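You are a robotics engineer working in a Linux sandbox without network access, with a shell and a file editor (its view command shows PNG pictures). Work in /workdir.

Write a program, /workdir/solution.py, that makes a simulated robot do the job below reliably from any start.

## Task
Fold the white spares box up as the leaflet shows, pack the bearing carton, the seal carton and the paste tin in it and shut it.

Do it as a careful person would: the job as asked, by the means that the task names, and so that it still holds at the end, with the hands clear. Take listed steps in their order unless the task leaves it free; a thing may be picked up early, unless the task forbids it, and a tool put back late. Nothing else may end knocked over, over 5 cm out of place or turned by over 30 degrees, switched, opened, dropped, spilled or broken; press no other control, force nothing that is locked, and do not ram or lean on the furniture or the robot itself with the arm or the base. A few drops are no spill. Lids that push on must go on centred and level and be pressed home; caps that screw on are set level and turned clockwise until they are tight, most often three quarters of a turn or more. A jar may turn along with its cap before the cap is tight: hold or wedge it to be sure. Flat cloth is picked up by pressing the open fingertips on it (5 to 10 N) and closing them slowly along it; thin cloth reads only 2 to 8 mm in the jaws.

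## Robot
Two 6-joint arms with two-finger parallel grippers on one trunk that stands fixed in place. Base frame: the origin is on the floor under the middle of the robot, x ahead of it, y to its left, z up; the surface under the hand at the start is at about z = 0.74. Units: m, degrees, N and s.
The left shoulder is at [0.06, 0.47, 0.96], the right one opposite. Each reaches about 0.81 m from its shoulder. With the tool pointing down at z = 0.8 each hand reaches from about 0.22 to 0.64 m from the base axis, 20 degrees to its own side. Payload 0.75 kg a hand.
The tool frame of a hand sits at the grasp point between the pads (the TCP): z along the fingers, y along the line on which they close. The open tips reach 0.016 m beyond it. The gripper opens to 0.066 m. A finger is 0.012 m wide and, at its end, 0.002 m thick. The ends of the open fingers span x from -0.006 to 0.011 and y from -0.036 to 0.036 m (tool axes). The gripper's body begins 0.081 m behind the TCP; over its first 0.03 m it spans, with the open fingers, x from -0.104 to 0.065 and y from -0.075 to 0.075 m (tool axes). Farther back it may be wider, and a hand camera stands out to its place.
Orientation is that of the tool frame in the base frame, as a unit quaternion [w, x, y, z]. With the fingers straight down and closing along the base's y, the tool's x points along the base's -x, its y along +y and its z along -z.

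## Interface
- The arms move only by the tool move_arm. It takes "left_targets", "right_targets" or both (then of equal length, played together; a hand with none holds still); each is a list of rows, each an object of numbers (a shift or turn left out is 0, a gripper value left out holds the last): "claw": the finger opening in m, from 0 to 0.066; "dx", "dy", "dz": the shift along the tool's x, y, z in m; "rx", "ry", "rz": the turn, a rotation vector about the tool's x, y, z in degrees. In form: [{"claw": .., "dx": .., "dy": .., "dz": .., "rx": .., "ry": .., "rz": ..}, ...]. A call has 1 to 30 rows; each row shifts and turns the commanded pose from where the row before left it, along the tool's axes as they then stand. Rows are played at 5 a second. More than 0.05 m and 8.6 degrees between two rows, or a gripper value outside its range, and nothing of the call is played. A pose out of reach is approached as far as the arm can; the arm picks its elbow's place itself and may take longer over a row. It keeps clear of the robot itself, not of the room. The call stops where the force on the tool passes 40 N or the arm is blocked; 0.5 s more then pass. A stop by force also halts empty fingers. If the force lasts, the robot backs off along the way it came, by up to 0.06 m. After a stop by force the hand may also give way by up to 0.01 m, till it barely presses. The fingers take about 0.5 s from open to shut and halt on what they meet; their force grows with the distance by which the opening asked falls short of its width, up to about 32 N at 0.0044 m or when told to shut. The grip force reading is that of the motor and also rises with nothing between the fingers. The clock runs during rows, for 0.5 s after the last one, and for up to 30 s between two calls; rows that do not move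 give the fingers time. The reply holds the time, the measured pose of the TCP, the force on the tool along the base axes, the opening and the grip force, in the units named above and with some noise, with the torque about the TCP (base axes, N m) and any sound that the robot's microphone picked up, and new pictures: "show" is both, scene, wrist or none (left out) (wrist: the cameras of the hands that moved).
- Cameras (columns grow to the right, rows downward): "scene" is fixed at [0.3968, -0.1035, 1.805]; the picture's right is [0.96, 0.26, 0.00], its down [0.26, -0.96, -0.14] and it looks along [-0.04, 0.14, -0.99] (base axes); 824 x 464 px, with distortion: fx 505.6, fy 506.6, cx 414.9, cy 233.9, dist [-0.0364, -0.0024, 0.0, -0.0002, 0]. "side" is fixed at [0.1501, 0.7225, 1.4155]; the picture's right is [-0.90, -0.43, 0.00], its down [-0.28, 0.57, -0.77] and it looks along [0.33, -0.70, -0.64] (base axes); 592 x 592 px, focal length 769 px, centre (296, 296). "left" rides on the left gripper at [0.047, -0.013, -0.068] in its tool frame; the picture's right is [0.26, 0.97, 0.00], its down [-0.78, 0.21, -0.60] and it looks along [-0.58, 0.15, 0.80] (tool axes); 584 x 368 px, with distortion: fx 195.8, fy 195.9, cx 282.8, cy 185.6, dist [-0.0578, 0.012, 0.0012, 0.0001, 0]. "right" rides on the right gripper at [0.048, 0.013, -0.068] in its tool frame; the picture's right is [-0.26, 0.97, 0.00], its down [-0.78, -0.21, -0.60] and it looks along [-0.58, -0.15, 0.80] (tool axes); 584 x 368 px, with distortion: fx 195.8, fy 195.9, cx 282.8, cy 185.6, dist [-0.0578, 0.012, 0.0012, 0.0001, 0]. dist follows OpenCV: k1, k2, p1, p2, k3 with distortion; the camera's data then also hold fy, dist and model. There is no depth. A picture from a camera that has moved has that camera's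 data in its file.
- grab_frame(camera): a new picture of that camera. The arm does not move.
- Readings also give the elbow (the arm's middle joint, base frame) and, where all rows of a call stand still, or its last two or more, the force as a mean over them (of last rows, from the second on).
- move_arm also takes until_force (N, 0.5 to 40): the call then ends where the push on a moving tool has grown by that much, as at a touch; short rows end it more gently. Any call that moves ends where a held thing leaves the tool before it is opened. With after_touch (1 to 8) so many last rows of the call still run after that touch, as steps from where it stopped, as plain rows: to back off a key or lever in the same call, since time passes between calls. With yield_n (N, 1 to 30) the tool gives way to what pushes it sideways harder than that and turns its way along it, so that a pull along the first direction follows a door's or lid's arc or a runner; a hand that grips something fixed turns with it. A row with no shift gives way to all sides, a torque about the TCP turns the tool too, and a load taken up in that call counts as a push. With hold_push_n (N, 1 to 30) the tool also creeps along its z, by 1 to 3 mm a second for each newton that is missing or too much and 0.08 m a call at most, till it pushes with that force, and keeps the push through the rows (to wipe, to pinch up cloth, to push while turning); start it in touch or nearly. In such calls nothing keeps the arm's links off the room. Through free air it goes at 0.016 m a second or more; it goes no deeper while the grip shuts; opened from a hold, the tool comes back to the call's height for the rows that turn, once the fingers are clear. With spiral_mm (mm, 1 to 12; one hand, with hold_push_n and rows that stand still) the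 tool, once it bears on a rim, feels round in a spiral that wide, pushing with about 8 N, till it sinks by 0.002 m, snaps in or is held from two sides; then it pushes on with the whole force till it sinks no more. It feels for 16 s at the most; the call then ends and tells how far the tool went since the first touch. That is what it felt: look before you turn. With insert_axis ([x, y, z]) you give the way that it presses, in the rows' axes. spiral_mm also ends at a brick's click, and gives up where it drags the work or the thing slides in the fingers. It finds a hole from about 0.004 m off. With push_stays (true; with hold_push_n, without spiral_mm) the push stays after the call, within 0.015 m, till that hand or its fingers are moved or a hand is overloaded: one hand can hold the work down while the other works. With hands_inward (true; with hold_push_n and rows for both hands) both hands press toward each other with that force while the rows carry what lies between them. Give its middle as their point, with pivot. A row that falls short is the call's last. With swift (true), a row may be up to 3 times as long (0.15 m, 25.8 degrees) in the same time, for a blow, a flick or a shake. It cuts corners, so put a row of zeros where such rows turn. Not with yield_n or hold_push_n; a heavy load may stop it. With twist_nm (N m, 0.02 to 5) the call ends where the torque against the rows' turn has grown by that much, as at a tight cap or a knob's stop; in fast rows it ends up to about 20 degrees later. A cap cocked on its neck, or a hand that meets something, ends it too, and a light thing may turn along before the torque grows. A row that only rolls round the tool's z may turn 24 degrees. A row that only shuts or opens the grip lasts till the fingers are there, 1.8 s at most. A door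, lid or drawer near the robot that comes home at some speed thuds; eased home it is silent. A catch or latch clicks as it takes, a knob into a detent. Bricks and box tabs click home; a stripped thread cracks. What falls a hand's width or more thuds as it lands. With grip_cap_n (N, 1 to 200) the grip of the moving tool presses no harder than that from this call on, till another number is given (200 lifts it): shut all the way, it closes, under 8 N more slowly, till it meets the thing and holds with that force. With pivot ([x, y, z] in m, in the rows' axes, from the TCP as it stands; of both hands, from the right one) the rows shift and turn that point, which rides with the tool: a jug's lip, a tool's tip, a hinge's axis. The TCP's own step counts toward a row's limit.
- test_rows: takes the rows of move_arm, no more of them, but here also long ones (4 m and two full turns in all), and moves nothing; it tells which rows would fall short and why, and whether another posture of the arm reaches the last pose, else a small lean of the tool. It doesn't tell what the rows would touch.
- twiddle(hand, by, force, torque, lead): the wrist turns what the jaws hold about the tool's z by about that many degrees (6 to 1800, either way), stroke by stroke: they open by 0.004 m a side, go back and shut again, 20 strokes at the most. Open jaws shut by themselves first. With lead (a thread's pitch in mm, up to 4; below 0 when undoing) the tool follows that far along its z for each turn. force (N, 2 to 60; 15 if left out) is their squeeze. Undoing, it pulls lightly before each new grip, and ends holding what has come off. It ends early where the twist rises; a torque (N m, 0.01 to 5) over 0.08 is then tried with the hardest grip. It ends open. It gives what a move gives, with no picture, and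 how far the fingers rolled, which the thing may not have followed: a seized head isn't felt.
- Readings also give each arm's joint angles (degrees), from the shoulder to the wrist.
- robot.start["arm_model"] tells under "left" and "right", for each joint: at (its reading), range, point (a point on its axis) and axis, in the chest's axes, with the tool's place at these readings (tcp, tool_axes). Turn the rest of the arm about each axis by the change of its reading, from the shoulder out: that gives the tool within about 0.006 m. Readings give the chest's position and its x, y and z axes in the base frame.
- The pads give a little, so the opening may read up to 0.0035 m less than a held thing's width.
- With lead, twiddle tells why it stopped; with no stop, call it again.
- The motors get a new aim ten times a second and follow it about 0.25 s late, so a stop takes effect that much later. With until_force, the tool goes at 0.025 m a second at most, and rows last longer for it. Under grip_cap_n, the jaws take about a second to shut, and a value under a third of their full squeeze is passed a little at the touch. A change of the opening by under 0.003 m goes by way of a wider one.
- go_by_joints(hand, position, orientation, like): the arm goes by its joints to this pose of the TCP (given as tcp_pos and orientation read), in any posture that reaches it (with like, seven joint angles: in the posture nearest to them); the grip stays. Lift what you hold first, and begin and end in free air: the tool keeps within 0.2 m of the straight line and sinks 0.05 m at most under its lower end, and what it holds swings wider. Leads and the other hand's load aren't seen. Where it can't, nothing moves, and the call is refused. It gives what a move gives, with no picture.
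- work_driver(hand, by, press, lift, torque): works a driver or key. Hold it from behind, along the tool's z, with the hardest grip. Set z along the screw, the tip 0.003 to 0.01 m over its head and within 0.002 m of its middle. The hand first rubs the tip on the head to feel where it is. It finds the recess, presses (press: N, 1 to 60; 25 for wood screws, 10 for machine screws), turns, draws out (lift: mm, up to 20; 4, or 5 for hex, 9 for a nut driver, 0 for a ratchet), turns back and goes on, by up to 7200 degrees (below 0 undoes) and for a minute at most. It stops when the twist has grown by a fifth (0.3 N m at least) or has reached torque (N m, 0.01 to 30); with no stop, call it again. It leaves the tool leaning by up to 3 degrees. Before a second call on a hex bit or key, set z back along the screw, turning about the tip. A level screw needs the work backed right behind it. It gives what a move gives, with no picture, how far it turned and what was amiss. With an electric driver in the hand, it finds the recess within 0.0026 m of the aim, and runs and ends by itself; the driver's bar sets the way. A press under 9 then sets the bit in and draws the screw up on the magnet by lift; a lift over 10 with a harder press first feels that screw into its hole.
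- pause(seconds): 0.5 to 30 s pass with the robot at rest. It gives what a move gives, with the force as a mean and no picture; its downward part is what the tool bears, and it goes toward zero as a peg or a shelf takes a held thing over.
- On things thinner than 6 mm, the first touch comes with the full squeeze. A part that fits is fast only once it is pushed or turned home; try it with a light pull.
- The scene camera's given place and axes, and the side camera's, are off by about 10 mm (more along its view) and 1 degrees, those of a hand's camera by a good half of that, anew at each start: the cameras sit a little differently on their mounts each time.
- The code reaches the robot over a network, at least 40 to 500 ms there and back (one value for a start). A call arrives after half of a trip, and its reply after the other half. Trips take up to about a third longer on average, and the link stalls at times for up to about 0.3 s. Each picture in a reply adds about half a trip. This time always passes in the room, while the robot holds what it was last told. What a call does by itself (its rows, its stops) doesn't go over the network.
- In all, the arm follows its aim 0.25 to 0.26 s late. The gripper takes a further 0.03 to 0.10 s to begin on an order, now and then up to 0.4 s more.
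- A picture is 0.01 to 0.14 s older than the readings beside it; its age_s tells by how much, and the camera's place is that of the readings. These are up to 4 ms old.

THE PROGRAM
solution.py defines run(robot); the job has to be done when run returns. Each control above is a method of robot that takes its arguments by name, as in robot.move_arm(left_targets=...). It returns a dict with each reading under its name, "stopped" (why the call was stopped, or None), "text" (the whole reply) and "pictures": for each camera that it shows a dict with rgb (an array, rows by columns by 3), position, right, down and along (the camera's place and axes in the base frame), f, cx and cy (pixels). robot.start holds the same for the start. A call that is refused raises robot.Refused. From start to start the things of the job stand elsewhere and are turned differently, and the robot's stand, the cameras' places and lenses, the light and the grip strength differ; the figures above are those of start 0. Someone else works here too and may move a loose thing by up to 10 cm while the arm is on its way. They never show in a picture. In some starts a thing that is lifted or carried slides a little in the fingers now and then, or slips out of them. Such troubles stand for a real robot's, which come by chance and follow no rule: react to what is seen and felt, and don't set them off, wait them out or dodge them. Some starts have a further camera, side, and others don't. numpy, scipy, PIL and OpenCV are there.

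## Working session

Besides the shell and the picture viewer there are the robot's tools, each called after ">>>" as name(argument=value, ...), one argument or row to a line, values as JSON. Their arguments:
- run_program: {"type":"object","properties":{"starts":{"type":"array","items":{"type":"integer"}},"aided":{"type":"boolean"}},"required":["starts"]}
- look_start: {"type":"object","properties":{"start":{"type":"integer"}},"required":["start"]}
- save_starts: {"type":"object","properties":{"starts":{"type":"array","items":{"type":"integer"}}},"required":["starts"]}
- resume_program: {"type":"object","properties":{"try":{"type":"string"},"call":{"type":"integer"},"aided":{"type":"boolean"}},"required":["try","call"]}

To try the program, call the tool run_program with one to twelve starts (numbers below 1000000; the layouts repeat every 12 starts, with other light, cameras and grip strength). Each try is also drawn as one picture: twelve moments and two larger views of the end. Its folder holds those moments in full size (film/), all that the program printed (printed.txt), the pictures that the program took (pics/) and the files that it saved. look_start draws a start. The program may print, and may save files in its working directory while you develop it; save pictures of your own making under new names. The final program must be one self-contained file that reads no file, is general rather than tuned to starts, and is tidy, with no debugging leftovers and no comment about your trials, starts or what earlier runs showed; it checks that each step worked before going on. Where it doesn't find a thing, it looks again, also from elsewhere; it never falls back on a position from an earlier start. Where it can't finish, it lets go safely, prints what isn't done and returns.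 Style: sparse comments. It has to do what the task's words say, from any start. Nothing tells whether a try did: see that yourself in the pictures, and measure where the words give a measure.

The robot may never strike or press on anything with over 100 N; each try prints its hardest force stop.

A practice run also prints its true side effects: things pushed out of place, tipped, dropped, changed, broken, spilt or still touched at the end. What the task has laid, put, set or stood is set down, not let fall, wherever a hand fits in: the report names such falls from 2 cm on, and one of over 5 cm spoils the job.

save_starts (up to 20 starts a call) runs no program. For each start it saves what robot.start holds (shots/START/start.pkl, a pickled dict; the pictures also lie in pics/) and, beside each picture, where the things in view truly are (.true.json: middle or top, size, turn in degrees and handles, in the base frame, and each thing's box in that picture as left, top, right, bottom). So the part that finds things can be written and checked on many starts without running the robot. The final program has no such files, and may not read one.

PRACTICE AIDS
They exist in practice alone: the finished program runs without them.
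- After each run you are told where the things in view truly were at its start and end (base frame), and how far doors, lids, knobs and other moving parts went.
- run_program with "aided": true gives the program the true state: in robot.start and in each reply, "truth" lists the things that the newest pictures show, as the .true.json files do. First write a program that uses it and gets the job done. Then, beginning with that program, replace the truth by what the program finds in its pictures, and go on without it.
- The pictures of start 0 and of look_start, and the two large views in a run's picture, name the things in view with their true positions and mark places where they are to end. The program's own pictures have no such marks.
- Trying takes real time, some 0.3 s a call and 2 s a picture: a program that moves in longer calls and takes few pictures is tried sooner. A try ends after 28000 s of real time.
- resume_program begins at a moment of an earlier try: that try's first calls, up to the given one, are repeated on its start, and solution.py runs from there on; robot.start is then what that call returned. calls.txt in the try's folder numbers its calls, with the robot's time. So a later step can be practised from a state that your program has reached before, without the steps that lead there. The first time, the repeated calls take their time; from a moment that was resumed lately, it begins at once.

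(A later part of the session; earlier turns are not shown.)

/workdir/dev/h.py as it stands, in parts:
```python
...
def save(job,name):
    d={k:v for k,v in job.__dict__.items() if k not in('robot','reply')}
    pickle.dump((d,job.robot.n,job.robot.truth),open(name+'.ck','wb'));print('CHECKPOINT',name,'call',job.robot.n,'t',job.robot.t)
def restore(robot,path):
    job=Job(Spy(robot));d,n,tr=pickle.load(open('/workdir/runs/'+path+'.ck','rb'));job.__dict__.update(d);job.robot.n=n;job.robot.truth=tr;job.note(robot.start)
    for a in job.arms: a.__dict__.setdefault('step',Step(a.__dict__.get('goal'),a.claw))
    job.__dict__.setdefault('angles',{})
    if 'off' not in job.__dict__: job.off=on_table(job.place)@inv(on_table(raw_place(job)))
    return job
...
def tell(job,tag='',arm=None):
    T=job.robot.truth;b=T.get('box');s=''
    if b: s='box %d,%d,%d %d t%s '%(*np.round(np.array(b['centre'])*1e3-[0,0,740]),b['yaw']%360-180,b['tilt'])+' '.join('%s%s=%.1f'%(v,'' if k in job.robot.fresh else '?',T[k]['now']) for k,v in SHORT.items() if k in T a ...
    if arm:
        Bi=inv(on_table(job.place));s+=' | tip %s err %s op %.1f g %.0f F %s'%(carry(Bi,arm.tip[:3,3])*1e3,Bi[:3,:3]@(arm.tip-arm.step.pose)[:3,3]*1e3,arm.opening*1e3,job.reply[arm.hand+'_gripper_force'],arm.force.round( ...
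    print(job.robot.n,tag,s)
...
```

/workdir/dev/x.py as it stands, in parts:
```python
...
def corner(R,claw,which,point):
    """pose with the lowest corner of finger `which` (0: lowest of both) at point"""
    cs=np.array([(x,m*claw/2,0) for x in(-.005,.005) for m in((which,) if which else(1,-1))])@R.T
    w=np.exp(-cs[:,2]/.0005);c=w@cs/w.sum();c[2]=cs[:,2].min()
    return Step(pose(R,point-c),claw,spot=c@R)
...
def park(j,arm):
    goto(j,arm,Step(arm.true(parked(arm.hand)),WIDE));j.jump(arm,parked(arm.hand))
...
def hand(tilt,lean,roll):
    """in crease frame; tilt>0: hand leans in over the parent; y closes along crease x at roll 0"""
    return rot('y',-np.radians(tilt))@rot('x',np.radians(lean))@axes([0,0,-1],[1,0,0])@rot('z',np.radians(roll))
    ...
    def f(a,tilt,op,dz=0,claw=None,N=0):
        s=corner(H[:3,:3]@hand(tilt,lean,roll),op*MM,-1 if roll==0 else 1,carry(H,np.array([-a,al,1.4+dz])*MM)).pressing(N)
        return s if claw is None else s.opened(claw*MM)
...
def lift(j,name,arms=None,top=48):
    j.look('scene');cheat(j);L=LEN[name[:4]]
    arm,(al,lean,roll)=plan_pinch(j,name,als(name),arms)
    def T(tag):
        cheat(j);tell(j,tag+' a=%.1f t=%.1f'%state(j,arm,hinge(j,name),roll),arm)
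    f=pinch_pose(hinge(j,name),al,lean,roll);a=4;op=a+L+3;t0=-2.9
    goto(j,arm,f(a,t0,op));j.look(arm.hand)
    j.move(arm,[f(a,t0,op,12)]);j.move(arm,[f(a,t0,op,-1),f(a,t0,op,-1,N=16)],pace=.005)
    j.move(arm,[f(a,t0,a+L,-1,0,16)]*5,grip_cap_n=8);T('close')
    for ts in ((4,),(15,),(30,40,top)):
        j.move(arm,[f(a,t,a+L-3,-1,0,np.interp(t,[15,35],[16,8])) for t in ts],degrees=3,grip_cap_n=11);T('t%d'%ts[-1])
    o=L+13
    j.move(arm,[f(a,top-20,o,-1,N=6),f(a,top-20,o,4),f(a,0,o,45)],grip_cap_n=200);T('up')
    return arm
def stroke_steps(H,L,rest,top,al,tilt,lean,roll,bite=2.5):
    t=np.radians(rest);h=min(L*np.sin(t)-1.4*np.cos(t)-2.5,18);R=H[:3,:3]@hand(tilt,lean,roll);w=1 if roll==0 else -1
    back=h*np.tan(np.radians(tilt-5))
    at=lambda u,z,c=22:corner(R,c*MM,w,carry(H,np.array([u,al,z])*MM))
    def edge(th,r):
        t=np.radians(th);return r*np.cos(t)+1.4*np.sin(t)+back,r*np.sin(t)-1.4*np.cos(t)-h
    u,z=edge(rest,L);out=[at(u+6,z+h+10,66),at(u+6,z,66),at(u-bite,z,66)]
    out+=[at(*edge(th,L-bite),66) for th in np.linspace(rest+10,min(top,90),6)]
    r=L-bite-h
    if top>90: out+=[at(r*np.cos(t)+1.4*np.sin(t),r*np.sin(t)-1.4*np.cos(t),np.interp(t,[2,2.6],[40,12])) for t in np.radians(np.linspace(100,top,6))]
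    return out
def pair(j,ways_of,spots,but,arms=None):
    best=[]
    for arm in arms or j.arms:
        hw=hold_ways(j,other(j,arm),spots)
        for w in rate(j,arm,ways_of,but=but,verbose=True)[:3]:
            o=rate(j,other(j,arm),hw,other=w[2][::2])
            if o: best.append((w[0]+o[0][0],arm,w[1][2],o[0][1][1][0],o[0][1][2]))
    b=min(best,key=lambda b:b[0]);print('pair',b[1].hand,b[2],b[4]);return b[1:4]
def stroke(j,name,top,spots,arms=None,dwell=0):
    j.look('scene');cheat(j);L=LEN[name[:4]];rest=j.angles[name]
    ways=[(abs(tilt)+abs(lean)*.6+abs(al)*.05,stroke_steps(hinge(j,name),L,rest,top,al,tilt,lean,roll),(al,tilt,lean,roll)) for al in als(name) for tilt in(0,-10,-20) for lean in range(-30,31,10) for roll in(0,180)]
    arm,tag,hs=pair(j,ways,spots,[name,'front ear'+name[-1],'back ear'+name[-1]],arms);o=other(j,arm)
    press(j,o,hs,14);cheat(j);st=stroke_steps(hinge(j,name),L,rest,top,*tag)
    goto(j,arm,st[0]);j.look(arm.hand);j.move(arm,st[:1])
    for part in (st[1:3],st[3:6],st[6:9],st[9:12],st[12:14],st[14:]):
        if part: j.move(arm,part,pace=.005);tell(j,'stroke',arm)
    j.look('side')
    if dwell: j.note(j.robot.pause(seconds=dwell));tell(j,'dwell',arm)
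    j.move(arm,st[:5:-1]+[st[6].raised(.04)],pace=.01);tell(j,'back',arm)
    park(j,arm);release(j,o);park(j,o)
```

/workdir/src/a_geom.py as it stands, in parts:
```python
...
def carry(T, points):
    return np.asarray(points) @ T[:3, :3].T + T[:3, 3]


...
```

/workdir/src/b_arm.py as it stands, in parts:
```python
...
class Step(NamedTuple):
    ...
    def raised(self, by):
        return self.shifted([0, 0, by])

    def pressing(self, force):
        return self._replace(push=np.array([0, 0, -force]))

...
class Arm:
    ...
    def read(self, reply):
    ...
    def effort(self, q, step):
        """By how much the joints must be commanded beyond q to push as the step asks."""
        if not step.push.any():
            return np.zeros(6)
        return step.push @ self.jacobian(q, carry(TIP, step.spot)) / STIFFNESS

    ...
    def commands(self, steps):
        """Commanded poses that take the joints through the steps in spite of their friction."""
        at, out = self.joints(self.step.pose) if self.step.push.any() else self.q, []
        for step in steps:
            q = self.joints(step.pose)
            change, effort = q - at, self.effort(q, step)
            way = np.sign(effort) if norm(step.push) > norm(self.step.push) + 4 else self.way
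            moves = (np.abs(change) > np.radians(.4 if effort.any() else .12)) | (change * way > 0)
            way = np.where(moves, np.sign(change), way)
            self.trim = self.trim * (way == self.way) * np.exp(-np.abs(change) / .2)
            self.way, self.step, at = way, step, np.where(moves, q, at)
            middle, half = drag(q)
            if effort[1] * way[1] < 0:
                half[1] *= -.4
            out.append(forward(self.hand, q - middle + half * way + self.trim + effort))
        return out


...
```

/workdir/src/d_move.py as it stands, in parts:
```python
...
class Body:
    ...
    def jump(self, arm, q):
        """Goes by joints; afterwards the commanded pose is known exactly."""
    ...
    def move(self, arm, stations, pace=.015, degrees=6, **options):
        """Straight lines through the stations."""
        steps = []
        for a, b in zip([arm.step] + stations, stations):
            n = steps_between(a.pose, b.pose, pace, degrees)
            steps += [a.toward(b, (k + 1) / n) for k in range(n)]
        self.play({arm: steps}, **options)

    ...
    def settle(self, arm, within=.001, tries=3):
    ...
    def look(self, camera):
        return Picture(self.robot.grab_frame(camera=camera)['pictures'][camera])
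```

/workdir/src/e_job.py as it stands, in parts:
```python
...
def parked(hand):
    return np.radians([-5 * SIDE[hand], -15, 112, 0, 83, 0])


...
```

```bash
cd /workdir
python3 - <<'E'
s=open('dev/x.py').read()
s=s.replace("""    for ts in ((4,),(15,),(30,40,top)):
        j.move(arm,[f(a,t,a+L-3,-1,0,np.interp(t,[15,35],[16,8])) for t in ts],degrees=3,grip_cap_n=11);T('t%d'%ts[-1])""","""    for ts,cap,a in (((3,),11,3),((10,),14,1),((22,),17,-1),((30,40,top),21,-1)):
        j.move(arm,[f(a,t,a+L-1-t/16,-1,0,np.interp(t,[15,35],[16,8])) for t in ts],degrees=2,grip_cap_n=cap);T('t%d'%ts[-1])""").replace("a=4;op=a+L+3","a=3;op=a+L+3")
a=s.index('def stroke_steps');b=s.index('def pair')
s=s[:a]+'''def moment(th,rest): return .0063*np.clip(th-rest,0,9+.4*th)
def stroke_steps(H,L,rest,top,al,tilt,lean,roll,bite=1.5):
    t=np.radians(rest);h=min(L*np.sin(t)-1.4*np.cos(t)-2,13);R=H[:3,:3]@hand(tilt,lean,roll);w=1 if roll==0 else -1
    back=h*np.tan(np.radians(tilt-5))
    def at(u,z,c,F=(0,0)): return corner(R,c*MM,w,carry(H,np.array([u,al,z])*MM))._replace(push=H[:3,:3]@[F[0],0,F[1]])
    def edge(th,r):
        t=np.radians(th);return r*np.cos(t)+1.4*np.sin(t)+back,r*np.sin(t)-1.4*np.cos(t)-h
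    u,z=edge(rest,L);out=[at(u+6,z+h+10,66),at(u+6,z,66),at(u-bite,z,66)]
    out+=[at(*edge(th,L-bite),66,(-moment(th,rest)/(L*MM)/np.sin(np.radians(th)),0)) for th in np.linspace(rest+10,min(top,90),6)]
    r=L-bite-h
    if top>90: out+=[at(r*np.cos(t)+1.4*np.sin(t),r*np.sin(t)-1.4*np.cos(t),np.interp(t,[2,2.6],[40,16]),np.array([-np.sin(t),np.cos(t)])*moment(np.degrees(t),rest)/(r*MM)) for t in np.radians(np.linspace(100,top,6))]
    return out
'''+s[b:]
s=s.replace("    j.look('side')\n    if dwell","    j.settle(arm);tell(j,'settle',arm);j.look('side')\n    if dwell")
s=s.replace("j.move(arm,st[:5:-1]+[st[6].raised(.04)],pace=.01)","j.move(arm,[s.pressing(0) for s in st[:5:-1]+[st[6].raised(.04)]],pace=.01)")
open('dev/x.py','w').write(s)
s=open('src/b_arm.py').read()
s=s.replace("if effort[1] * way[1] < 0:","if way[1] < 0 and step.push[2] < -.9 * norm(step.push):")
open('src/b_arm.py','w').write(s)
E
cat > solution.py <<'E'
import sys; sys.path.insert(0,'/workdir/dev')
from x import *
def run(robot):
    j=restore(robot,'005_start4/cal')
    for h in j.arms: j.jump(h,parked(h.hand))
    for name in ('side+','side-'):
        park(j,lift(j,name))
    save(j,'lifted')
    for name,m in (('side-',1),('side+',-1)):
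        stroke(j,name,165,[(m*x,y,0) for x in(0,45) for y in(-60,0,60)],dwell=20*(m<0))
    save(j,'sides')
E
```

```text
(no output)
```

>>> resume_program(
  try="005_start4",
  call=62,
  aided=true,
)

```text
start 4: the program ran to its end; ended at 285 s after 77 calls; force stops 0; side effects: none; picture: runs/019_start4/film.png
truly, at the start (base frame, m): white spares box middle [0.407, -0.038, 0.741], turned -168.0 degrees; bearing carton middle [0.426, 0.224, 0.749], turned -112.0 degrees; white spares box inside top [0.408, -0.04, 0.743], turned -168.0 degrees; seal carton middle [0.584, 0.336, 0.749], turned 152.0 degrees; paste tin middle [0.33, 0.27, 0.749], turned -89.0 degrees; white spares box right side middle [0.297, -0.061, 0.741], turned to 0.0 degrees (shut 90.0, open 0.0); white spares box right front ear middle [0.276, 0.044, 0.741], turned to -0.0 degrees (shut 90.0, open 0.0); white spares box front wall middle [0.385, 0.067, 0.741], turned to -0.0 degrees (shut 90.0, open 0.0); white spares box right back ear middle [0.319, -0.165, 0.741], turned to 0.0 degrees (shut 90.0, open 0.0); white spares box wall top middle [0.379, 0.095, 0.741], turned to -0.0 degrees (shut 90.0, open 0.0); white spares box inner wall middle [0.374, 0.123, 0.741], turned to -0.0 degrees (shut 90.0, open 0.0); white spares box back wall middle [0.429, -0.143, 0.741], turned to -0.0 degrees (shut 90.0, open 0.0); white spares box left side middle [0.517, -0.015, 0.741], turned to 0.0 degrees (shut 90.0, open 0.0); white spares box left front ear middle [0.495, 0.09, 0.741], turned to -0.0 degrees (shut 90.0, open 0.0); white spares box right lid wing middle [0.351, -0.267, 0.741], turned to 0.0 degrees (shut 90.0, open 0.0); white spares box left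 back ear middle [0.539, -0.119, 0.741], turned to 0.0 degrees (shut 90.0, open 0.0)
truly, at the end (base frame, m): white spares box middle [0.418, -0.036, 0.741], turned -169.0 degrees; bearing carton middle [0.426, 0.224, 0.749], turned -112.0 degrees; white spares box inside top [0.418, -0.038, 0.743], turned -169.0 degrees; seal carton middle [0.584, 0.336, 0.749], turned 152.0 degrees; paste tin middle [0.33, 0.27, 0.749], turned -89.0 degrees; push cap middle [0.4, -0.555, 0.746], turned -90.0 degrees; bumper roller middle [0.355, -0.63, 0.749], turned -90.0 degrees; white spares box lid flap middle [0.476, -0.338, 0.742], turned to 0.0 degrees (shut 90.0, open 0.0); push cap middle [0.49, -0.555, 0.746], turned -90.0 degrees; white spares box right lid wing middle [0.358, -0.264, 0.742], turned to 0.7 degrees (shut 90.0, open 0.0); axle nut middle [0.445, -0.615, 0.747], turned -90.0 degrees; white spares box lid middle [0.458, -0.242, 0.742], turned to -0.1 degrees (shut 90.0, open 0.0); axle spacer middle [0.355, -0.705, 0.744], turned -90.0 degrees; sealed bearing middle [0.445, -0.69, 0.744], turned -90.0 degrees; white spares box right back ear middle [0.334, -0.154, 0.767], turned to -41.6 degrees (shut 90.0, open 0.0); drive wheel middle [0.56, -0.65, 0.761], turned -90.0 degrees
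truly, parts that move: white spares box right side turns from 90 (shut) to 0 (open) degrees: 0 at the start, 0 to 161.5 on the way, 91 at the end; white spares box right front ear turns from 90 (shut) to 0 (open) degrees: -0 at the start, -78.9 to 0.2 on the way, -41.5 at the end; white spares box front wall turns from 90 (shut) to 0 (open) degrees: -0 at the start, -0 to 0.5 on the way, 0.1 at the end; white spares box right back ear turns from 90 (shut) to 0 (open) degrees: 0 at the start, -78.9 to 0.8 on the way, -41.6 at the end; white spares box wall top turns from 90 (shut) to 0 (open) degrees: -0 at the start, -0.1 to -0 on the way, -0.1 at the end; white spares box inner wall turns from 90 (shut) to 0 (open) degrees: -0 at the start, -0 to -0 on the way, -0 at the end; white spares box back wall turns from 90 (shut) to 0 (open) degrees: -0 at the start, -0 to 0.3 on the way, 0.1 at the end; white spares box left side turns from 90 (shut) to 0 (open) degrees: 0 at the start, 0 to 13.2 on the way, 0.1 at the end
```

```bash
cd /workdir && dev/l | grep -v ^rate
```

```text
== /workdir/runs/019_start4
70 close a=3.0 t=-2.6 box 407,-37,2 12 t0  |  err [0.8 0.9 0. ] op 53.8 g 8 F [ 9. -6. 21.]
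71 t3 a=3.5 t=3.0 box 407,-37,1 12 t0 Sf=6.1 |  err [0.9 1.  0.1] op 53.6 g 10 F [ 15. -10.  17.]
72 t10 a=3.7 t=9.8 box 408,-38,1 12 t0 Sf=13.2 |  err [0.3 1.3 0.6] op 53.4 g 12 F [ 12. -10.  16.]
73 t22 a=-1.8 t=21.0 box 415,-34,2 10 t0  |  err [-10.1   0.5  -8.3] op 0.0 g 9 F [ 3. -7. 12.]
74 t48 a=1.1 t=46.6 box 416,-31,2 10 t0  |  err [ -3.9   5.6 -15.5] op 0.0 g 9 F [ 3. -2.  4.]
75 up a=1.0 t=0.2 box 408,-35,2 12 t0  |  err [-0.5  0.9 -2.1] op 63.3 g 0 F [-15.  12.   1.]
84 close a=1.7 t=-2.6 box 406,-37,1 12 t0  |  err [-3.  -1.3  0.6] op 51.7 g 8 F [ 0.  2. 18.]
85 t3 a=1.4 t=3.3 box 406,-37,1 12 t0 Sn=6.2 |  err [-3.4 -1.2  0.5] op 50.6 g 10 F [-7. -7. 19.]
86 t10 a=1.0 t=10.2 box 406,-37,1 12 t0 Sn=13.1 |  err [-2.8 -1.3  0.5] op 50.4 g 11 F [-9. -9. 21.]
87 t22 a=-1.2 t=22.0 box 407,-36,1 12 t0 Sn=24.4 |  err [-2.1 -0.6  0.9] op 47.6 g 14 F [-13. -10.  21.]
88 t48 a=-20.5 t=47.2 box 414,-35,1 10 t0 Sn=12.4 |  err [ -0.3  -1.9 -10.9] op 0.0 g 15 F [-11.  -9.   4.]
89 up a=-5.9 t=-0.0 box 416,-37,1 10 t0 Sn=11.3 |  err [1.2 0.2 1.1] op 63.5 g 0 F [ 6.  7. -3.]
CHECKPOINT lifted call 92 t 158.5
pair right (0, 0, 0, 180) (45, 60, 40, -50, 60)
96 press box 416,-37,1 10 t0 Sn=11.3 |  err [ 0.5 -0.5  1. ] op 0.0 g 17 F [ 8. -6. 20.]
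100 stroke box 416,-37,1 10 t0 Sn=11.3 |  err [-2.5  0.1 -0.4] op 64.4 g 2 F [ -9. -11.   3.]
101 stroke box 418,-36,1 10 t0 Sn=46.6 |  err [-1.   1.3 -0.8] op 65.5 g 4 F [-8. -5. -3.]
102 stroke box 418,-36,1 10 t0 Sn=95.4 |  err [5.  1.2 0. ] op 64.4 g 2 F [-12. -10.  -0.]
103 stroke box 418,-36,1 11 t0 Sn=132.6 |  err [ 8.1 -3.1 -2. ] op 32.4 g 1 F [-10. -10.   3.]
104 stroke box 419,-36,1 11 t0 Sn=146.8 Efn=-24.9 Ebn=-24.9 |  err [ 5.9 -2.6  4.3] op 17.7 g 4 F [-13. -16.  18.]
105 stroke box 419,-36,1 11 t0 Sn=160.1 Efn=-72.7 Ebn=-72.6 |  err [ 6.4 -2.6  3.7] op 16.1 g 0 F [ -7. -10.  18.]
108 settle box 419,-36,1 11 t0 Sn=161.4 Efn=-78.8 Ebn=-78.9 |  err [ 7.2 -2.5  2.7] op 17.0 g 2 F [-2. -6. 24.]
110 back box 419,-36,1 11 t0 Sn=91.1 Efn=-41.6 Ebn=-41.6 |  err [-0.3  1.  -1.3] op 66.0 g 0 F [ 0. -1. -6.]
pair left (60, 0, -20, 180) (-45, -60, 10, 75, 0)
119 press box 418,-36,1 11 t0 Sn=91.0 Efn=-41.6 Ebn=-41.6 |  err [0.1 0.6 0.3] op 0.0 g 17 F [ 3.  4. 20.]
123 stroke box 418,-36,1 11 t0 Sn=91.0 Efn=-41.6 Ebn=-41.6 |  err [ 0.4  0.3 -1.8] op 65.5 g 1 F [ 16. -12.  -5.]
124 stroke box 418,-36,1 11 t0 Sn=91.0 Efn=-41.6 Ebn=-41.6 |  err [-12.7  -2.2  -4.9] op 65.5 g 0 F [ 15. -11.  -5.]
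125 stroke box 418,-36,1 11 t0 Sn=91.0 Efn=-41.6 Ebn=-41.6 |  err [-14.2  -2.5  -5. ] op 65.5 g 0 F [ 13. -11.  -4.]
126 stroke box 418,-36,1 11 t0 Sn=91.0 Efn=-41.6 Ebn=-41.6 |  err [-16.5   2.  -12.9] op 31.5 g 0 F [ 12. -11.  -5.]
127 stroke box 418,-36,1 11 t0 Sn=91.0 Efn=-41.6 Ebn=-41.6 |  err [-14.1   4.8 -15.7] op 15.4 g 0 F [ 4. -3.  3.]
128 stroke box 418,-36,1 11 t0 Sn=91.0 Efn=-41.6 Ebn=-41.6 |  err [ -9.8   6.4 -14.5] op 15.2 g 0 F [ 4. -2. 10.]
131 settle box 418,-36,1 11 t0 Sn=91.0 Efn=-41.6 Ebn=-41.6 |  err [ -8.1   3.8 -14.7] op 14.5 g 0 F [ 2. -2. 11.]
133 dwell box 418,-36,1 11 t0 Sn=91.0 Efn=-41.6 Ebn=-41.6 |  err [ -8.4   3.5 -14.6] op 15.0 g 0 F [0. 2. 9.]
134 back box 418,-36,1 11 t0 Sn=91.0 Efn=-41.6 Ebn=-41.6 |  err [ 2.2  1.2 -2.6] op 65.5 g 0 F [-1.  1. -5.]
CHECKPOINT sides call 139 t 285.3
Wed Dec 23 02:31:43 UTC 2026
```

```bash
cd /workdir && ls -la . src dev runs | head -120
```

```text
.:
total 44
drwxr-xr-x  9 agent agent 4096 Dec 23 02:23 .
drwxr-xr-x 22 root  root  4096 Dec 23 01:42 ..
drwxr-xr-x  3 agent agent 4096 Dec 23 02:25 dev
drwxr-xr-x  2 agent agent 4096 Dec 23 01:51 my
drwxr-xr-x  2 agent agent 4096 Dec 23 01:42 pics
drwxr-xr-x 22 agent agent 4096 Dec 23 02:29 runs
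drwxr-xr-x 22 agent agent 4096 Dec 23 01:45 shots
-rw-r--r--  1 agent agent  401 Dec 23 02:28 solution.py
drwxr-xr-x  2 agent agent 4096 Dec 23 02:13 src
drwxr-xr-x  3 agent agent 4096 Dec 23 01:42 start0

dev:
total 96
drwxr-xr-x 3 agent agent 4096 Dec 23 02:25 .
drwxr-xr-x 9 agent agent 4096 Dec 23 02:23 ..
drwxr-xr-x 2 agent agent 4096 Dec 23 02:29 __pycache__
-rw-r--r-- 1 agent agent 4032 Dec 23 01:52 cal.py
-rw-r--r-- 1 agent agent 1409 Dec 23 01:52 cal2.py
-rw-r--r-- 1 agent agent 1659 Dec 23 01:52 cal3.py
-rw-r--r-- 1 agent agent 1795 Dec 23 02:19 dry.py
-rw-r--r-- 1 agent agent 2262 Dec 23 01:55 fing.py
-rw-r--r-- 1 agent agent 1416 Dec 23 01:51 fr.py
-rw-r--r-- 1 agent agent  829 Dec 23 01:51 fr2.py
-rw-r--r-- 1 agent agent  739 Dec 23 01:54 gv.py
-rw-r--r-- 1 agent agent 4523 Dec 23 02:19 h.py
-rw-r--r-- 1 agent agent  599 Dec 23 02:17 k.py
-rw-r--r-- 1 agent agent 1971 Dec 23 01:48 kin.py
-rwxr-xr-x 1 agent agent  149 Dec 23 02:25 l
-rw-r--r-- 1 agent agent 1168 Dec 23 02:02 mont.py
-rw-r--r-- 1 agent agent 1129 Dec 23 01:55 mount.pkl
-rw-r--r-- 1 agent agent 1082 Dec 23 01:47 rect.py
-rw-r--r-- 1 agent agent  336 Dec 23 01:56 t1.py
-rw-r--r-- 1 agent agent  436 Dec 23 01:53 tipv.py
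-rw-r--r-- 1 agent agent  640 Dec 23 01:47 u.py
-rw-r--r-- 1 agent agent 8114 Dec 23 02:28 x.py

runs:
total 88
drwxr-xr-x 22 agent agent 4096 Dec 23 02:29 .
drwxr-xr-x  9 agent agent 4096 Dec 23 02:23 ..
drwxr-xr-x  4 agent agent 4096 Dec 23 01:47 002_start0
drwxr-xr-x  4 agent agent 4096 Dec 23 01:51 003_start0
drwxr-xr-x  4 agent agent 4096 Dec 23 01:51 003_start4
drwxr-xr-x  4 agent agent 4096 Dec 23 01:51 003_start6
drwxr-xr-x  4 agent agent 4096 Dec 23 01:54 004_start4
drwxr-xr-x  4 agent agent 4096 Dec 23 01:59 005_start4
drwxr-xr-x  4 agent agent 4096 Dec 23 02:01 006_start4
drwxr-xr-x  4 agent agent 4096 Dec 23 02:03 007_start4
drwxr-xr-x  4 agent agent 4096 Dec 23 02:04 008_start4
drwxr-xr-x  4 agent agent 4096 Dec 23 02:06 009_start4
drwxr-xr-x  4 agent agent 4096 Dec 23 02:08 010_start4
drwxr-xr-x  4 agent agent 4096 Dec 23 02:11 011_start4
drwxr-xr-x  4 agent agent 4096 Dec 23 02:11 012_start4
drwxr-xr-x  4 agent agent 4096 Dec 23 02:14 013_start4
drwxr-xr-x  4 agent agent 4096 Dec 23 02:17 014_start4
drwxr-xr-x  4 agent agent 4096 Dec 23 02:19 015_start4
drwxr-xr-x  4 agent agent 4096 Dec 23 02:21 016_start4
drwxr-xr-x  4 agent agent 4096 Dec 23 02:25 017_start4
drwxr-xr-x  4 agent agent 4096 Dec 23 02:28 018_start4
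drwxr-xr-x  4 agent agent 4096 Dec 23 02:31 019_start4

src:
total 48
drwxr-xr-x 2 agent agent 4096 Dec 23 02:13 .
drwxr-xr-x 9 agent agent 4096 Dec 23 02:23 ..
-rw-r--r-- 1 agent agent 1681 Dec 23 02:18 a_geom.py
-rw-r--r-- 1 agent agent 6317 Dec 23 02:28 b_arm.py
-rw-r--r-- 1 agent agent 4749 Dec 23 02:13 bb_box.py
-rw-r--r-- 1 agent agent 8308 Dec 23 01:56 c_see.py
-rw-r--r-- 1 agent agent 3698 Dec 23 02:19 d_move.py
-rw-r--r-- 1 agent agent 3057 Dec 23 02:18 e_job.py
```

```bash
cd /workdir && cat src/a_geom.py src/b_arm.py src/bb_box.py
```

```text
from itertools import product
from typing import NamedTuple

import cv2
import numpy as np
from scipy.ndimage import map_coordinates
from scipy.optimize import least_squares
from scipy.spatial.transform import Rotation

inv, norm = np.linalg.inv, np.linalg.norm
MM = 1e-3
TABLE = 0.74
CARD = 0.0028


class Failed(Exception):
    pass


# ---------------------------------------------------------------- geometry

def rot(axis, a):
    c, s = np.cos(a), np.sin(a)
    if axis == 'z':
        return np.array([[c, -s, 0], [s, c, 0], [0, 0, 1.]])
    if axis == 'y':
        return np.array([[c, 0, s], [0, 1., 0], [-s, 0, c]])
    return np.array([[1., 0, 0], [0, c, -s], [0, s, c]])


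def turn(v):
    return cv2.Rodrigues(np.array(v, float))[0]


def turn_of(R):
    return Rotation.from_matrix(R).as_rotvec()


def pose(R=np.eye(3), p=(0, 0, 0)):
    T = np.eye(4)
    T[:3, :3], T[:3, 3] = R, p
    return T


def nudge(x):
    return pose(turn(x[:3]), x[3:6])


def carry(T, points):
    return np.asarray(points) @ T[:3, :3].T + T[:3, 3]


def unit(v):
    return np.asarray(v, float) / norm(v, axis=-1, keepdims=True)


def wrap(a):
    return (a + np.pi) % (2 * np.pi) - np.pi


def blend(A, B, s):
    R = A[:3, :3] @ turn(s * turn_of(A[:3, :3].T @ B[:3, :3]))
    return pose(R, A[:3, 3] + s * (B[:3, 3] - A[:3, 3]))


def aim(azimuth, lean, roll):
    azimuth, lean, roll = np.radians([azimuth, lean, roll])
    return rot('z', azimuth) @ rot('y', np.pi - lean) @ rot('z', roll)


def axes(z, y):
    z = unit(z)
    x = unit(np.cross(y, z))
    return np.c_[x, np.cross(z, x), z]


def on_table(place):
    return pose(rot('z', place[2]), [place[0], place[1], TABLE])


# ---------------------------------------------------------------- arms

SIDE = {'left': 1, 'right': -1}
UPPER, CRANK, FORE, HAND = np.hypot(.3, .05955), np.arctan2(.05955, .3), .3, .19974
LOW = np.radians([-172, -100, 24, -172, -102, -172])
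HIGH = np.radians([172, 69, 175, 172, 123, 172])
STIFFNESS = np.array([145, 265, 227, 70, 50, 10])
TIP = pose(p=[.0025, 0, .0155])
WIDE = 0.066


def shoulder(hand):
    return np.array([.06, .47 * SIDE[hand], .96])


def forward(hand, q):
    A = rot('z', q[0])
    B = A @ rot('y', q[1] + q[2])
    R = B @ rot('z', q[3]) @ rot('y', q[4]) @ rot('z', q[5])
    upper = (A @ rot('y', q[1] + CRANK))[:, 2]
    return pose(R, shoulder(hand) + UPPER * upper + FORE * B[:, 2] + HAND * R[:, 2])


def inverse(hand, T):
    """Joint angles for one pose or a stack of poses."""
    x, y, z = np.moveaxis(T[..., :3, 3] - HAND * T[..., :3, 2] - shoulder(hand), -1, 0)
    bend = np.arccos(np.clip((x * x + y * y + z * z - UPPER ** 2 - FORE ** 2) / (2 * UPPER * FORE), -1, 1))
    q1, q3 = np.arctan2(y, x), bend + CRANK
    q2 = np.arctan2(np.hypot(x, y), z) - CRANK - np.arctan2(FORE * np.sin(bend), UPPER + FORE * np.cos(bend))
    c1, s1, c, s = (np.asarray(v)[..., None] for v in (np.cos(q1), np.sin(q1), np.cos(q2 + q3), np.sin(q2 + q3)))
    out, across = c1 * T[..., 0, :3] + s1 * T[..., 1, :3], c1 * T[..., 1, :3] - s1 * T[..., 0, :3]
    under, ahead = c * out - s * T[..., 2, :3], s * out + c * T[..., 2, :3]
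    return np.stack([q1, q2, q3, np.arctan2(across[..., 2], under[..., 2]), np.arccos(np.clip(ahead[..., 2], -1, 1)),
                     np.arctan2(ahead[..., 1], -ahead[..., 0])], -1)


def drag(q):
    """Middle and half width of the band by which each joint trails its command."""
    rising = .85 + 1.24 * np.sin(q[1] + CRANK) + .88 * np.sin(q[1] + q[2])
    plus = np.array([-.14, .22, .03, -.17, -.2, -.13])
    minus = np.array([.15, rising, .87, .17, .25, .17])
    return np.radians(plus + minus) / 2, np.radians(minus - plus) / 2


class Step(NamedTuple):
    """A pose of the fingertips, the opening asked for, and a force to exert at a spot of the hand."""
    pose: np.ndarray
    claw: float
    push: np.ndarray = np.zeros(3)
    spot: np.ndarray = np.zeros(3)

    def shifted(self, by):
        return self._replace(pose=pose(p=by) @ self.pose)

    def raised(self, by):
        return self.shifted([0, 0, by])

    def pressing(self, force):
        return self._replace(push=np.array([0, 0, -force]))

    def opened(self, claw):
        return self._replace(claw=claw)

    def toward(self, other, s):
        return Step(blend(self.pose, other.pose, s), other.claw, self.push + s * (other.push - self.push), other.spot)


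class Arm:
    """One arm. Its poses are true poses of the point between the fingertips' ends."""

    def __init__(self, hand):
        self.hand = hand
        self.errors = np.zeros(21)
        self.mount = None
        self.command = None
        self.way = np.zeros(6)
        self.trim = np.zeros(6)
        self.step = Step(np.eye(4), WIDE)
        self.claw = WIDE

    def read(self, reply):
        w, x, y, z = reply[self.hand + '_orientation']
        q = np.radians(np.delete(reply[self.hand + '_joint angles'], 2))
        q[[0, 3, 5]] *= -SIDE[self.hand]
        miss = reply[self.hand + '_tcp_pos'] - forward(self.hand, q)[:3, 3]
        J = self.jacobian(q)
        self.q = q + J.T @ np.linalg.solve(J @ J.T + .003 * np.eye(3), miss)
        self.opening = reply[self.hand + '_opening']
        self.force = np.array(reply[self.hand + '_contact_force'])

    def jacobian(self, q, point=(0, 0, 0)):
        at = carry(forward(self.hand, q), point)
        return np.array([carry(forward(self.hand, q + d), point) - at for d in 1e-5 * np.eye(6)]).T / 1e-5

    def effort(self, q, step):
        """By how much the joints must be commanded beyond q to push as the step asks."""
        if not step.push.any():
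            return np.zeros(6)
        return step.push @ self.jacobian(q, carry(TIP, step.spot)) / STIFFNESS

    def base(self, errors=None):
        foot = shoulder(self.hand)
        return pose(p=foot) @ nudge((self.errors if errors is None else errors)[6:12]) @ pose(p=-foot)

    def true(self, q, errors=None):
        e = self.errors if errors is None else errors
        q = q + e[:6]
        q[2] += .011 * np.sin(q[1] + q[2])
        return self.base(e) @ forward(self.hand, q) @ TIP @ pose(p=e[12:15])

    def eye(self, errors=None):
        return self.mount @ nudge((self.errors if errors is None else errors)[15:])

    @property
    def tip(self):
        return self.true(self.q)

    def joints(self, T):
        read = T @ inv(TIP)
        for _ in range(3):
            q = inverse(self.hand, read) - self.errors[:6]
            read = T @ inv(self.true(q)) @ read
        return q

    def reaches(self, T):
        q = self.joints(T)
        return bool(np.all(q > LOW) and np.all(q < HIGH))

    def commands(self, steps):
        """Commanded poses that take the joints through the steps in spite of their friction."""
        at, out = self.joints(self.step.pose) if self.step.push.any() else self.q, []
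        for step in steps:
            q = self.joints(step.pose)
            change, effort = q - at, self.effort(q, step)
            way = np.sign(effort) if norm(step.push) > norm(self.step.push) + 4 else self.way
            moves = (np.abs(change) > np.radians(.4 if effort.any() else .12)) | (change * way > 0)
            way = np.where(moves, np.sign(change), way)
            self.trim = self.trim * (way == self.way) * np.exp(-np.abs(change) / .2)
            self.way, self.step, at = way, step, np.where(moves, q, at)
            middle, half = drag(q)
            if way[1] < 0 and step.push[2] < -.9 * norm(step.push):
                half[1] *= -.4
            out.append(forward(self.hand, q - middle + half * way + self.trim + effort))
        return out


def row_between(A, B):
    D = inv(A) @ B
    values = np.r_[D[:3, 3], np.degrees(turn_of(D[:3, :3]))]
    return dict(zip(('dx', 'dy', 'dz', 'rx', 'ry', 'rz'), map(float, values)))


def steps_between(A, B, shift, degrees):
    angle = np.degrees(norm(turn_of(A[:3, :3].T @ B[:3, :3])))
    return max(1, int(np.ceil(max(norm(B[:3, 3] - A[:3, 3]) / shift, angle / degrees) - 1e-6)))


# ---------------------------------------------------------------- the box

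# Box frame: origin under the middle of the floor, y toward the front wall, z up; figures in mm.
# Each panel: its parent, the middle of its crease, the way it points when flat, and its outline.
def mirrored(half):
    return half + [(-x, y) for x, y in half[::-1]]


def panel_table():
    panels = {
        'floor': (None, (0, 0), (0, 1), mirrored([(86.5, -81.5), (86.5, 81.5)])),
        'front': ('floor', (0, 81.5), (0, 1), mirrored([(86.5, 81.5), (86.5, 132.5)])),
        'top': ('front', (0, 132.5), (0, 1), mirrored([(83.3, 132.5), (83.3, 139)])),
        'inner': ('top', (0, 139), (0, 1), mirrored([(83.3, 139), (80.5, 187.3), (64, 187.3), (62, 190.3),
                                                     (32, 190.3), (30, 187.3)])),
        'back': ('floor', (0, -81.5), (0, -1), mirrored([(86.5, -133), (86.5, -81.5)])),
        'lid': ('back', (0, -133), (0, -1), mirrored([(82.7, -285.5), (82.7, -133)])),
        'tuck': ('lid', (0, -285.5), (0, -1), mirrored([(65.4, -328), (77.2, -285.5)]))}
    for m, s in ((1, '+'), (-1, '-')):
        for name, parent, (x, y), (u, v), outline in (
                ('side', 'floor', (86.5, 0), (1, 0), [(86.5, -78.5), (137, -78.5), (137, 78.5), (86.5, 78.5)]),
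                ('front ear', 'side' + s, (112, 78.5), (0, 1),
                 [(89.2, 78.5), (135, 78.5), (135, 117), (125, 137), (89.2, 137)]),
                ('back ear', 'side' + s, (112, -78.5), (0, -1),
                 [(89.2, -137), (125, -137), (135, -117), (135, -78.5), (89.2, -78.5)]),
                ('wing', 'lid', (82.7, -208), (1, 0), [(82.7, -278.5), (124.6, -262.2), (124.6, -185.5), (116.8, -170),
                                                       (106.2, -153.6), (94.7, -142.5), (82.7, -138.2)])):
            panels[name + s] = (parent, (m * x, y), (m * u, v), [(m * a, b) for a, b in outline[::m]])
    return panels


PANELS = panel_table()
UP = np.array([0, 0, 1.])


def crease(name):
    """Frame of a crease in the flat blank: x into the panel, y along the crease, z up."""
    _, (x, y), (u, v), _ = PANELS[name]
    return pose(rot('z', np.arctan2(v, u)), [x * MM, y * MM, CARD / 2])


def folded(place, angles):
    """For each panel, the motion that takes it from the flat blank to where it is."""
    frames = {None: on_table(place)}
    for name, (parent, *_) in PANELS.items():
        H = crease(name)
        frames[name] = frames[parent] @ H @ pose(rot('y', -np.radians(angles.get(name, 0)))) @ inv(H)
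    return frames


def slabs(place, angles, but=()):
    frames, out = folded(place, angles), []
    for name, (*_, outline) in PANELS.items():
        if name not in but:
            low, high = np.r_[np.min(outline, 0) * MM, 0], np.r_[np.max(outline, 0) * MM, CARD]
            out.append((frames[name] @ pose(p=(low + high) / 2), (high - low) / 2))
    return out


# ---------------------------------------------------------------- room for the hands

FINGER_BALLS = np.array([(0, 2, -5, 3), (0, 6, -16, 6), (0, 7, -30, 10), (-9, 11, -47, 11), (9, 11, -47, 11),
                         (-16, 13, -67, 13), (16, 13, -67, 13), (0, 14, -85, 16)]) * MM
BODY_BALLS = np.array([(x, y, -107, 13) for x in (-18, 13) for y in (-64, -32, 0, 32, 64)] + [
    (50, -13, -97, 18), (50, 13, -97, 18), (-88, 0, -143, 33), (-55, 0, -135, 24),
    (0, 0, -145, 44), (0, 0, -180, 40), (0, 0, -215, 40)]) * MM
FINGERS = 2 * len(FINGER_BALLS)


def balls(arm, poses, claws):
    """Joint angles, and spheres that fill fingers, hand and forearm, for a stack of tip poses."""
    q = inverse(arm.hand, inv(arm.base()) @ poses @ inv(TIP))
    finger = FINGER_BALLS[:, :3] + np.asarray(claws)[..., None, None] * [0, .5, 0]
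    body = np.broadcast_to(BODY_BALLS[:, :3], finger.shape[:-2] + (len(BODY_BALLS), 3))
    local = np.concatenate([finger, finger * [1, -1, 1], body], -2)
    centres = local @ np.swapaxes(poses[..., :3, :3], -1, -2) + poses[..., None, :3, 3]
    a, b = q[..., 0], q[..., 1] + CRANK
    elbow = shoulder(arm.hand) + UPPER * np.stack([np.cos(a) * np.sin(b), np.sin(a) * np.sin(b), np.cos(b)], -1)
    wrist, elbow = centres[..., -1:, :], carry(arm.base(), elbow)[..., None, :]
    forearm = wrist + np.linspace(.15, 1, 6)[:, None] * (elbow - wrist)
    radii = np.r_[FINGER_BALLS[:, 3], FINGER_BALLS[:, 3], BODY_BALLS[:, 3], [.04] * 6]
    return q - arm.errors[:6], np.concatenate([centres, forearm], -2), radii


def distance(points, blocks):
    best = np.full(points.shape[:-1], np.inf)
    for T, half in blocks:
        beyond = np.abs((points - T[:3, 3]) @ T[:3, :3]) - half
        best = np.minimum(best, norm(np.maximum(beyond, 0), axis=-1) + np.minimum(beyond.max(-1), 0))
    return best
```

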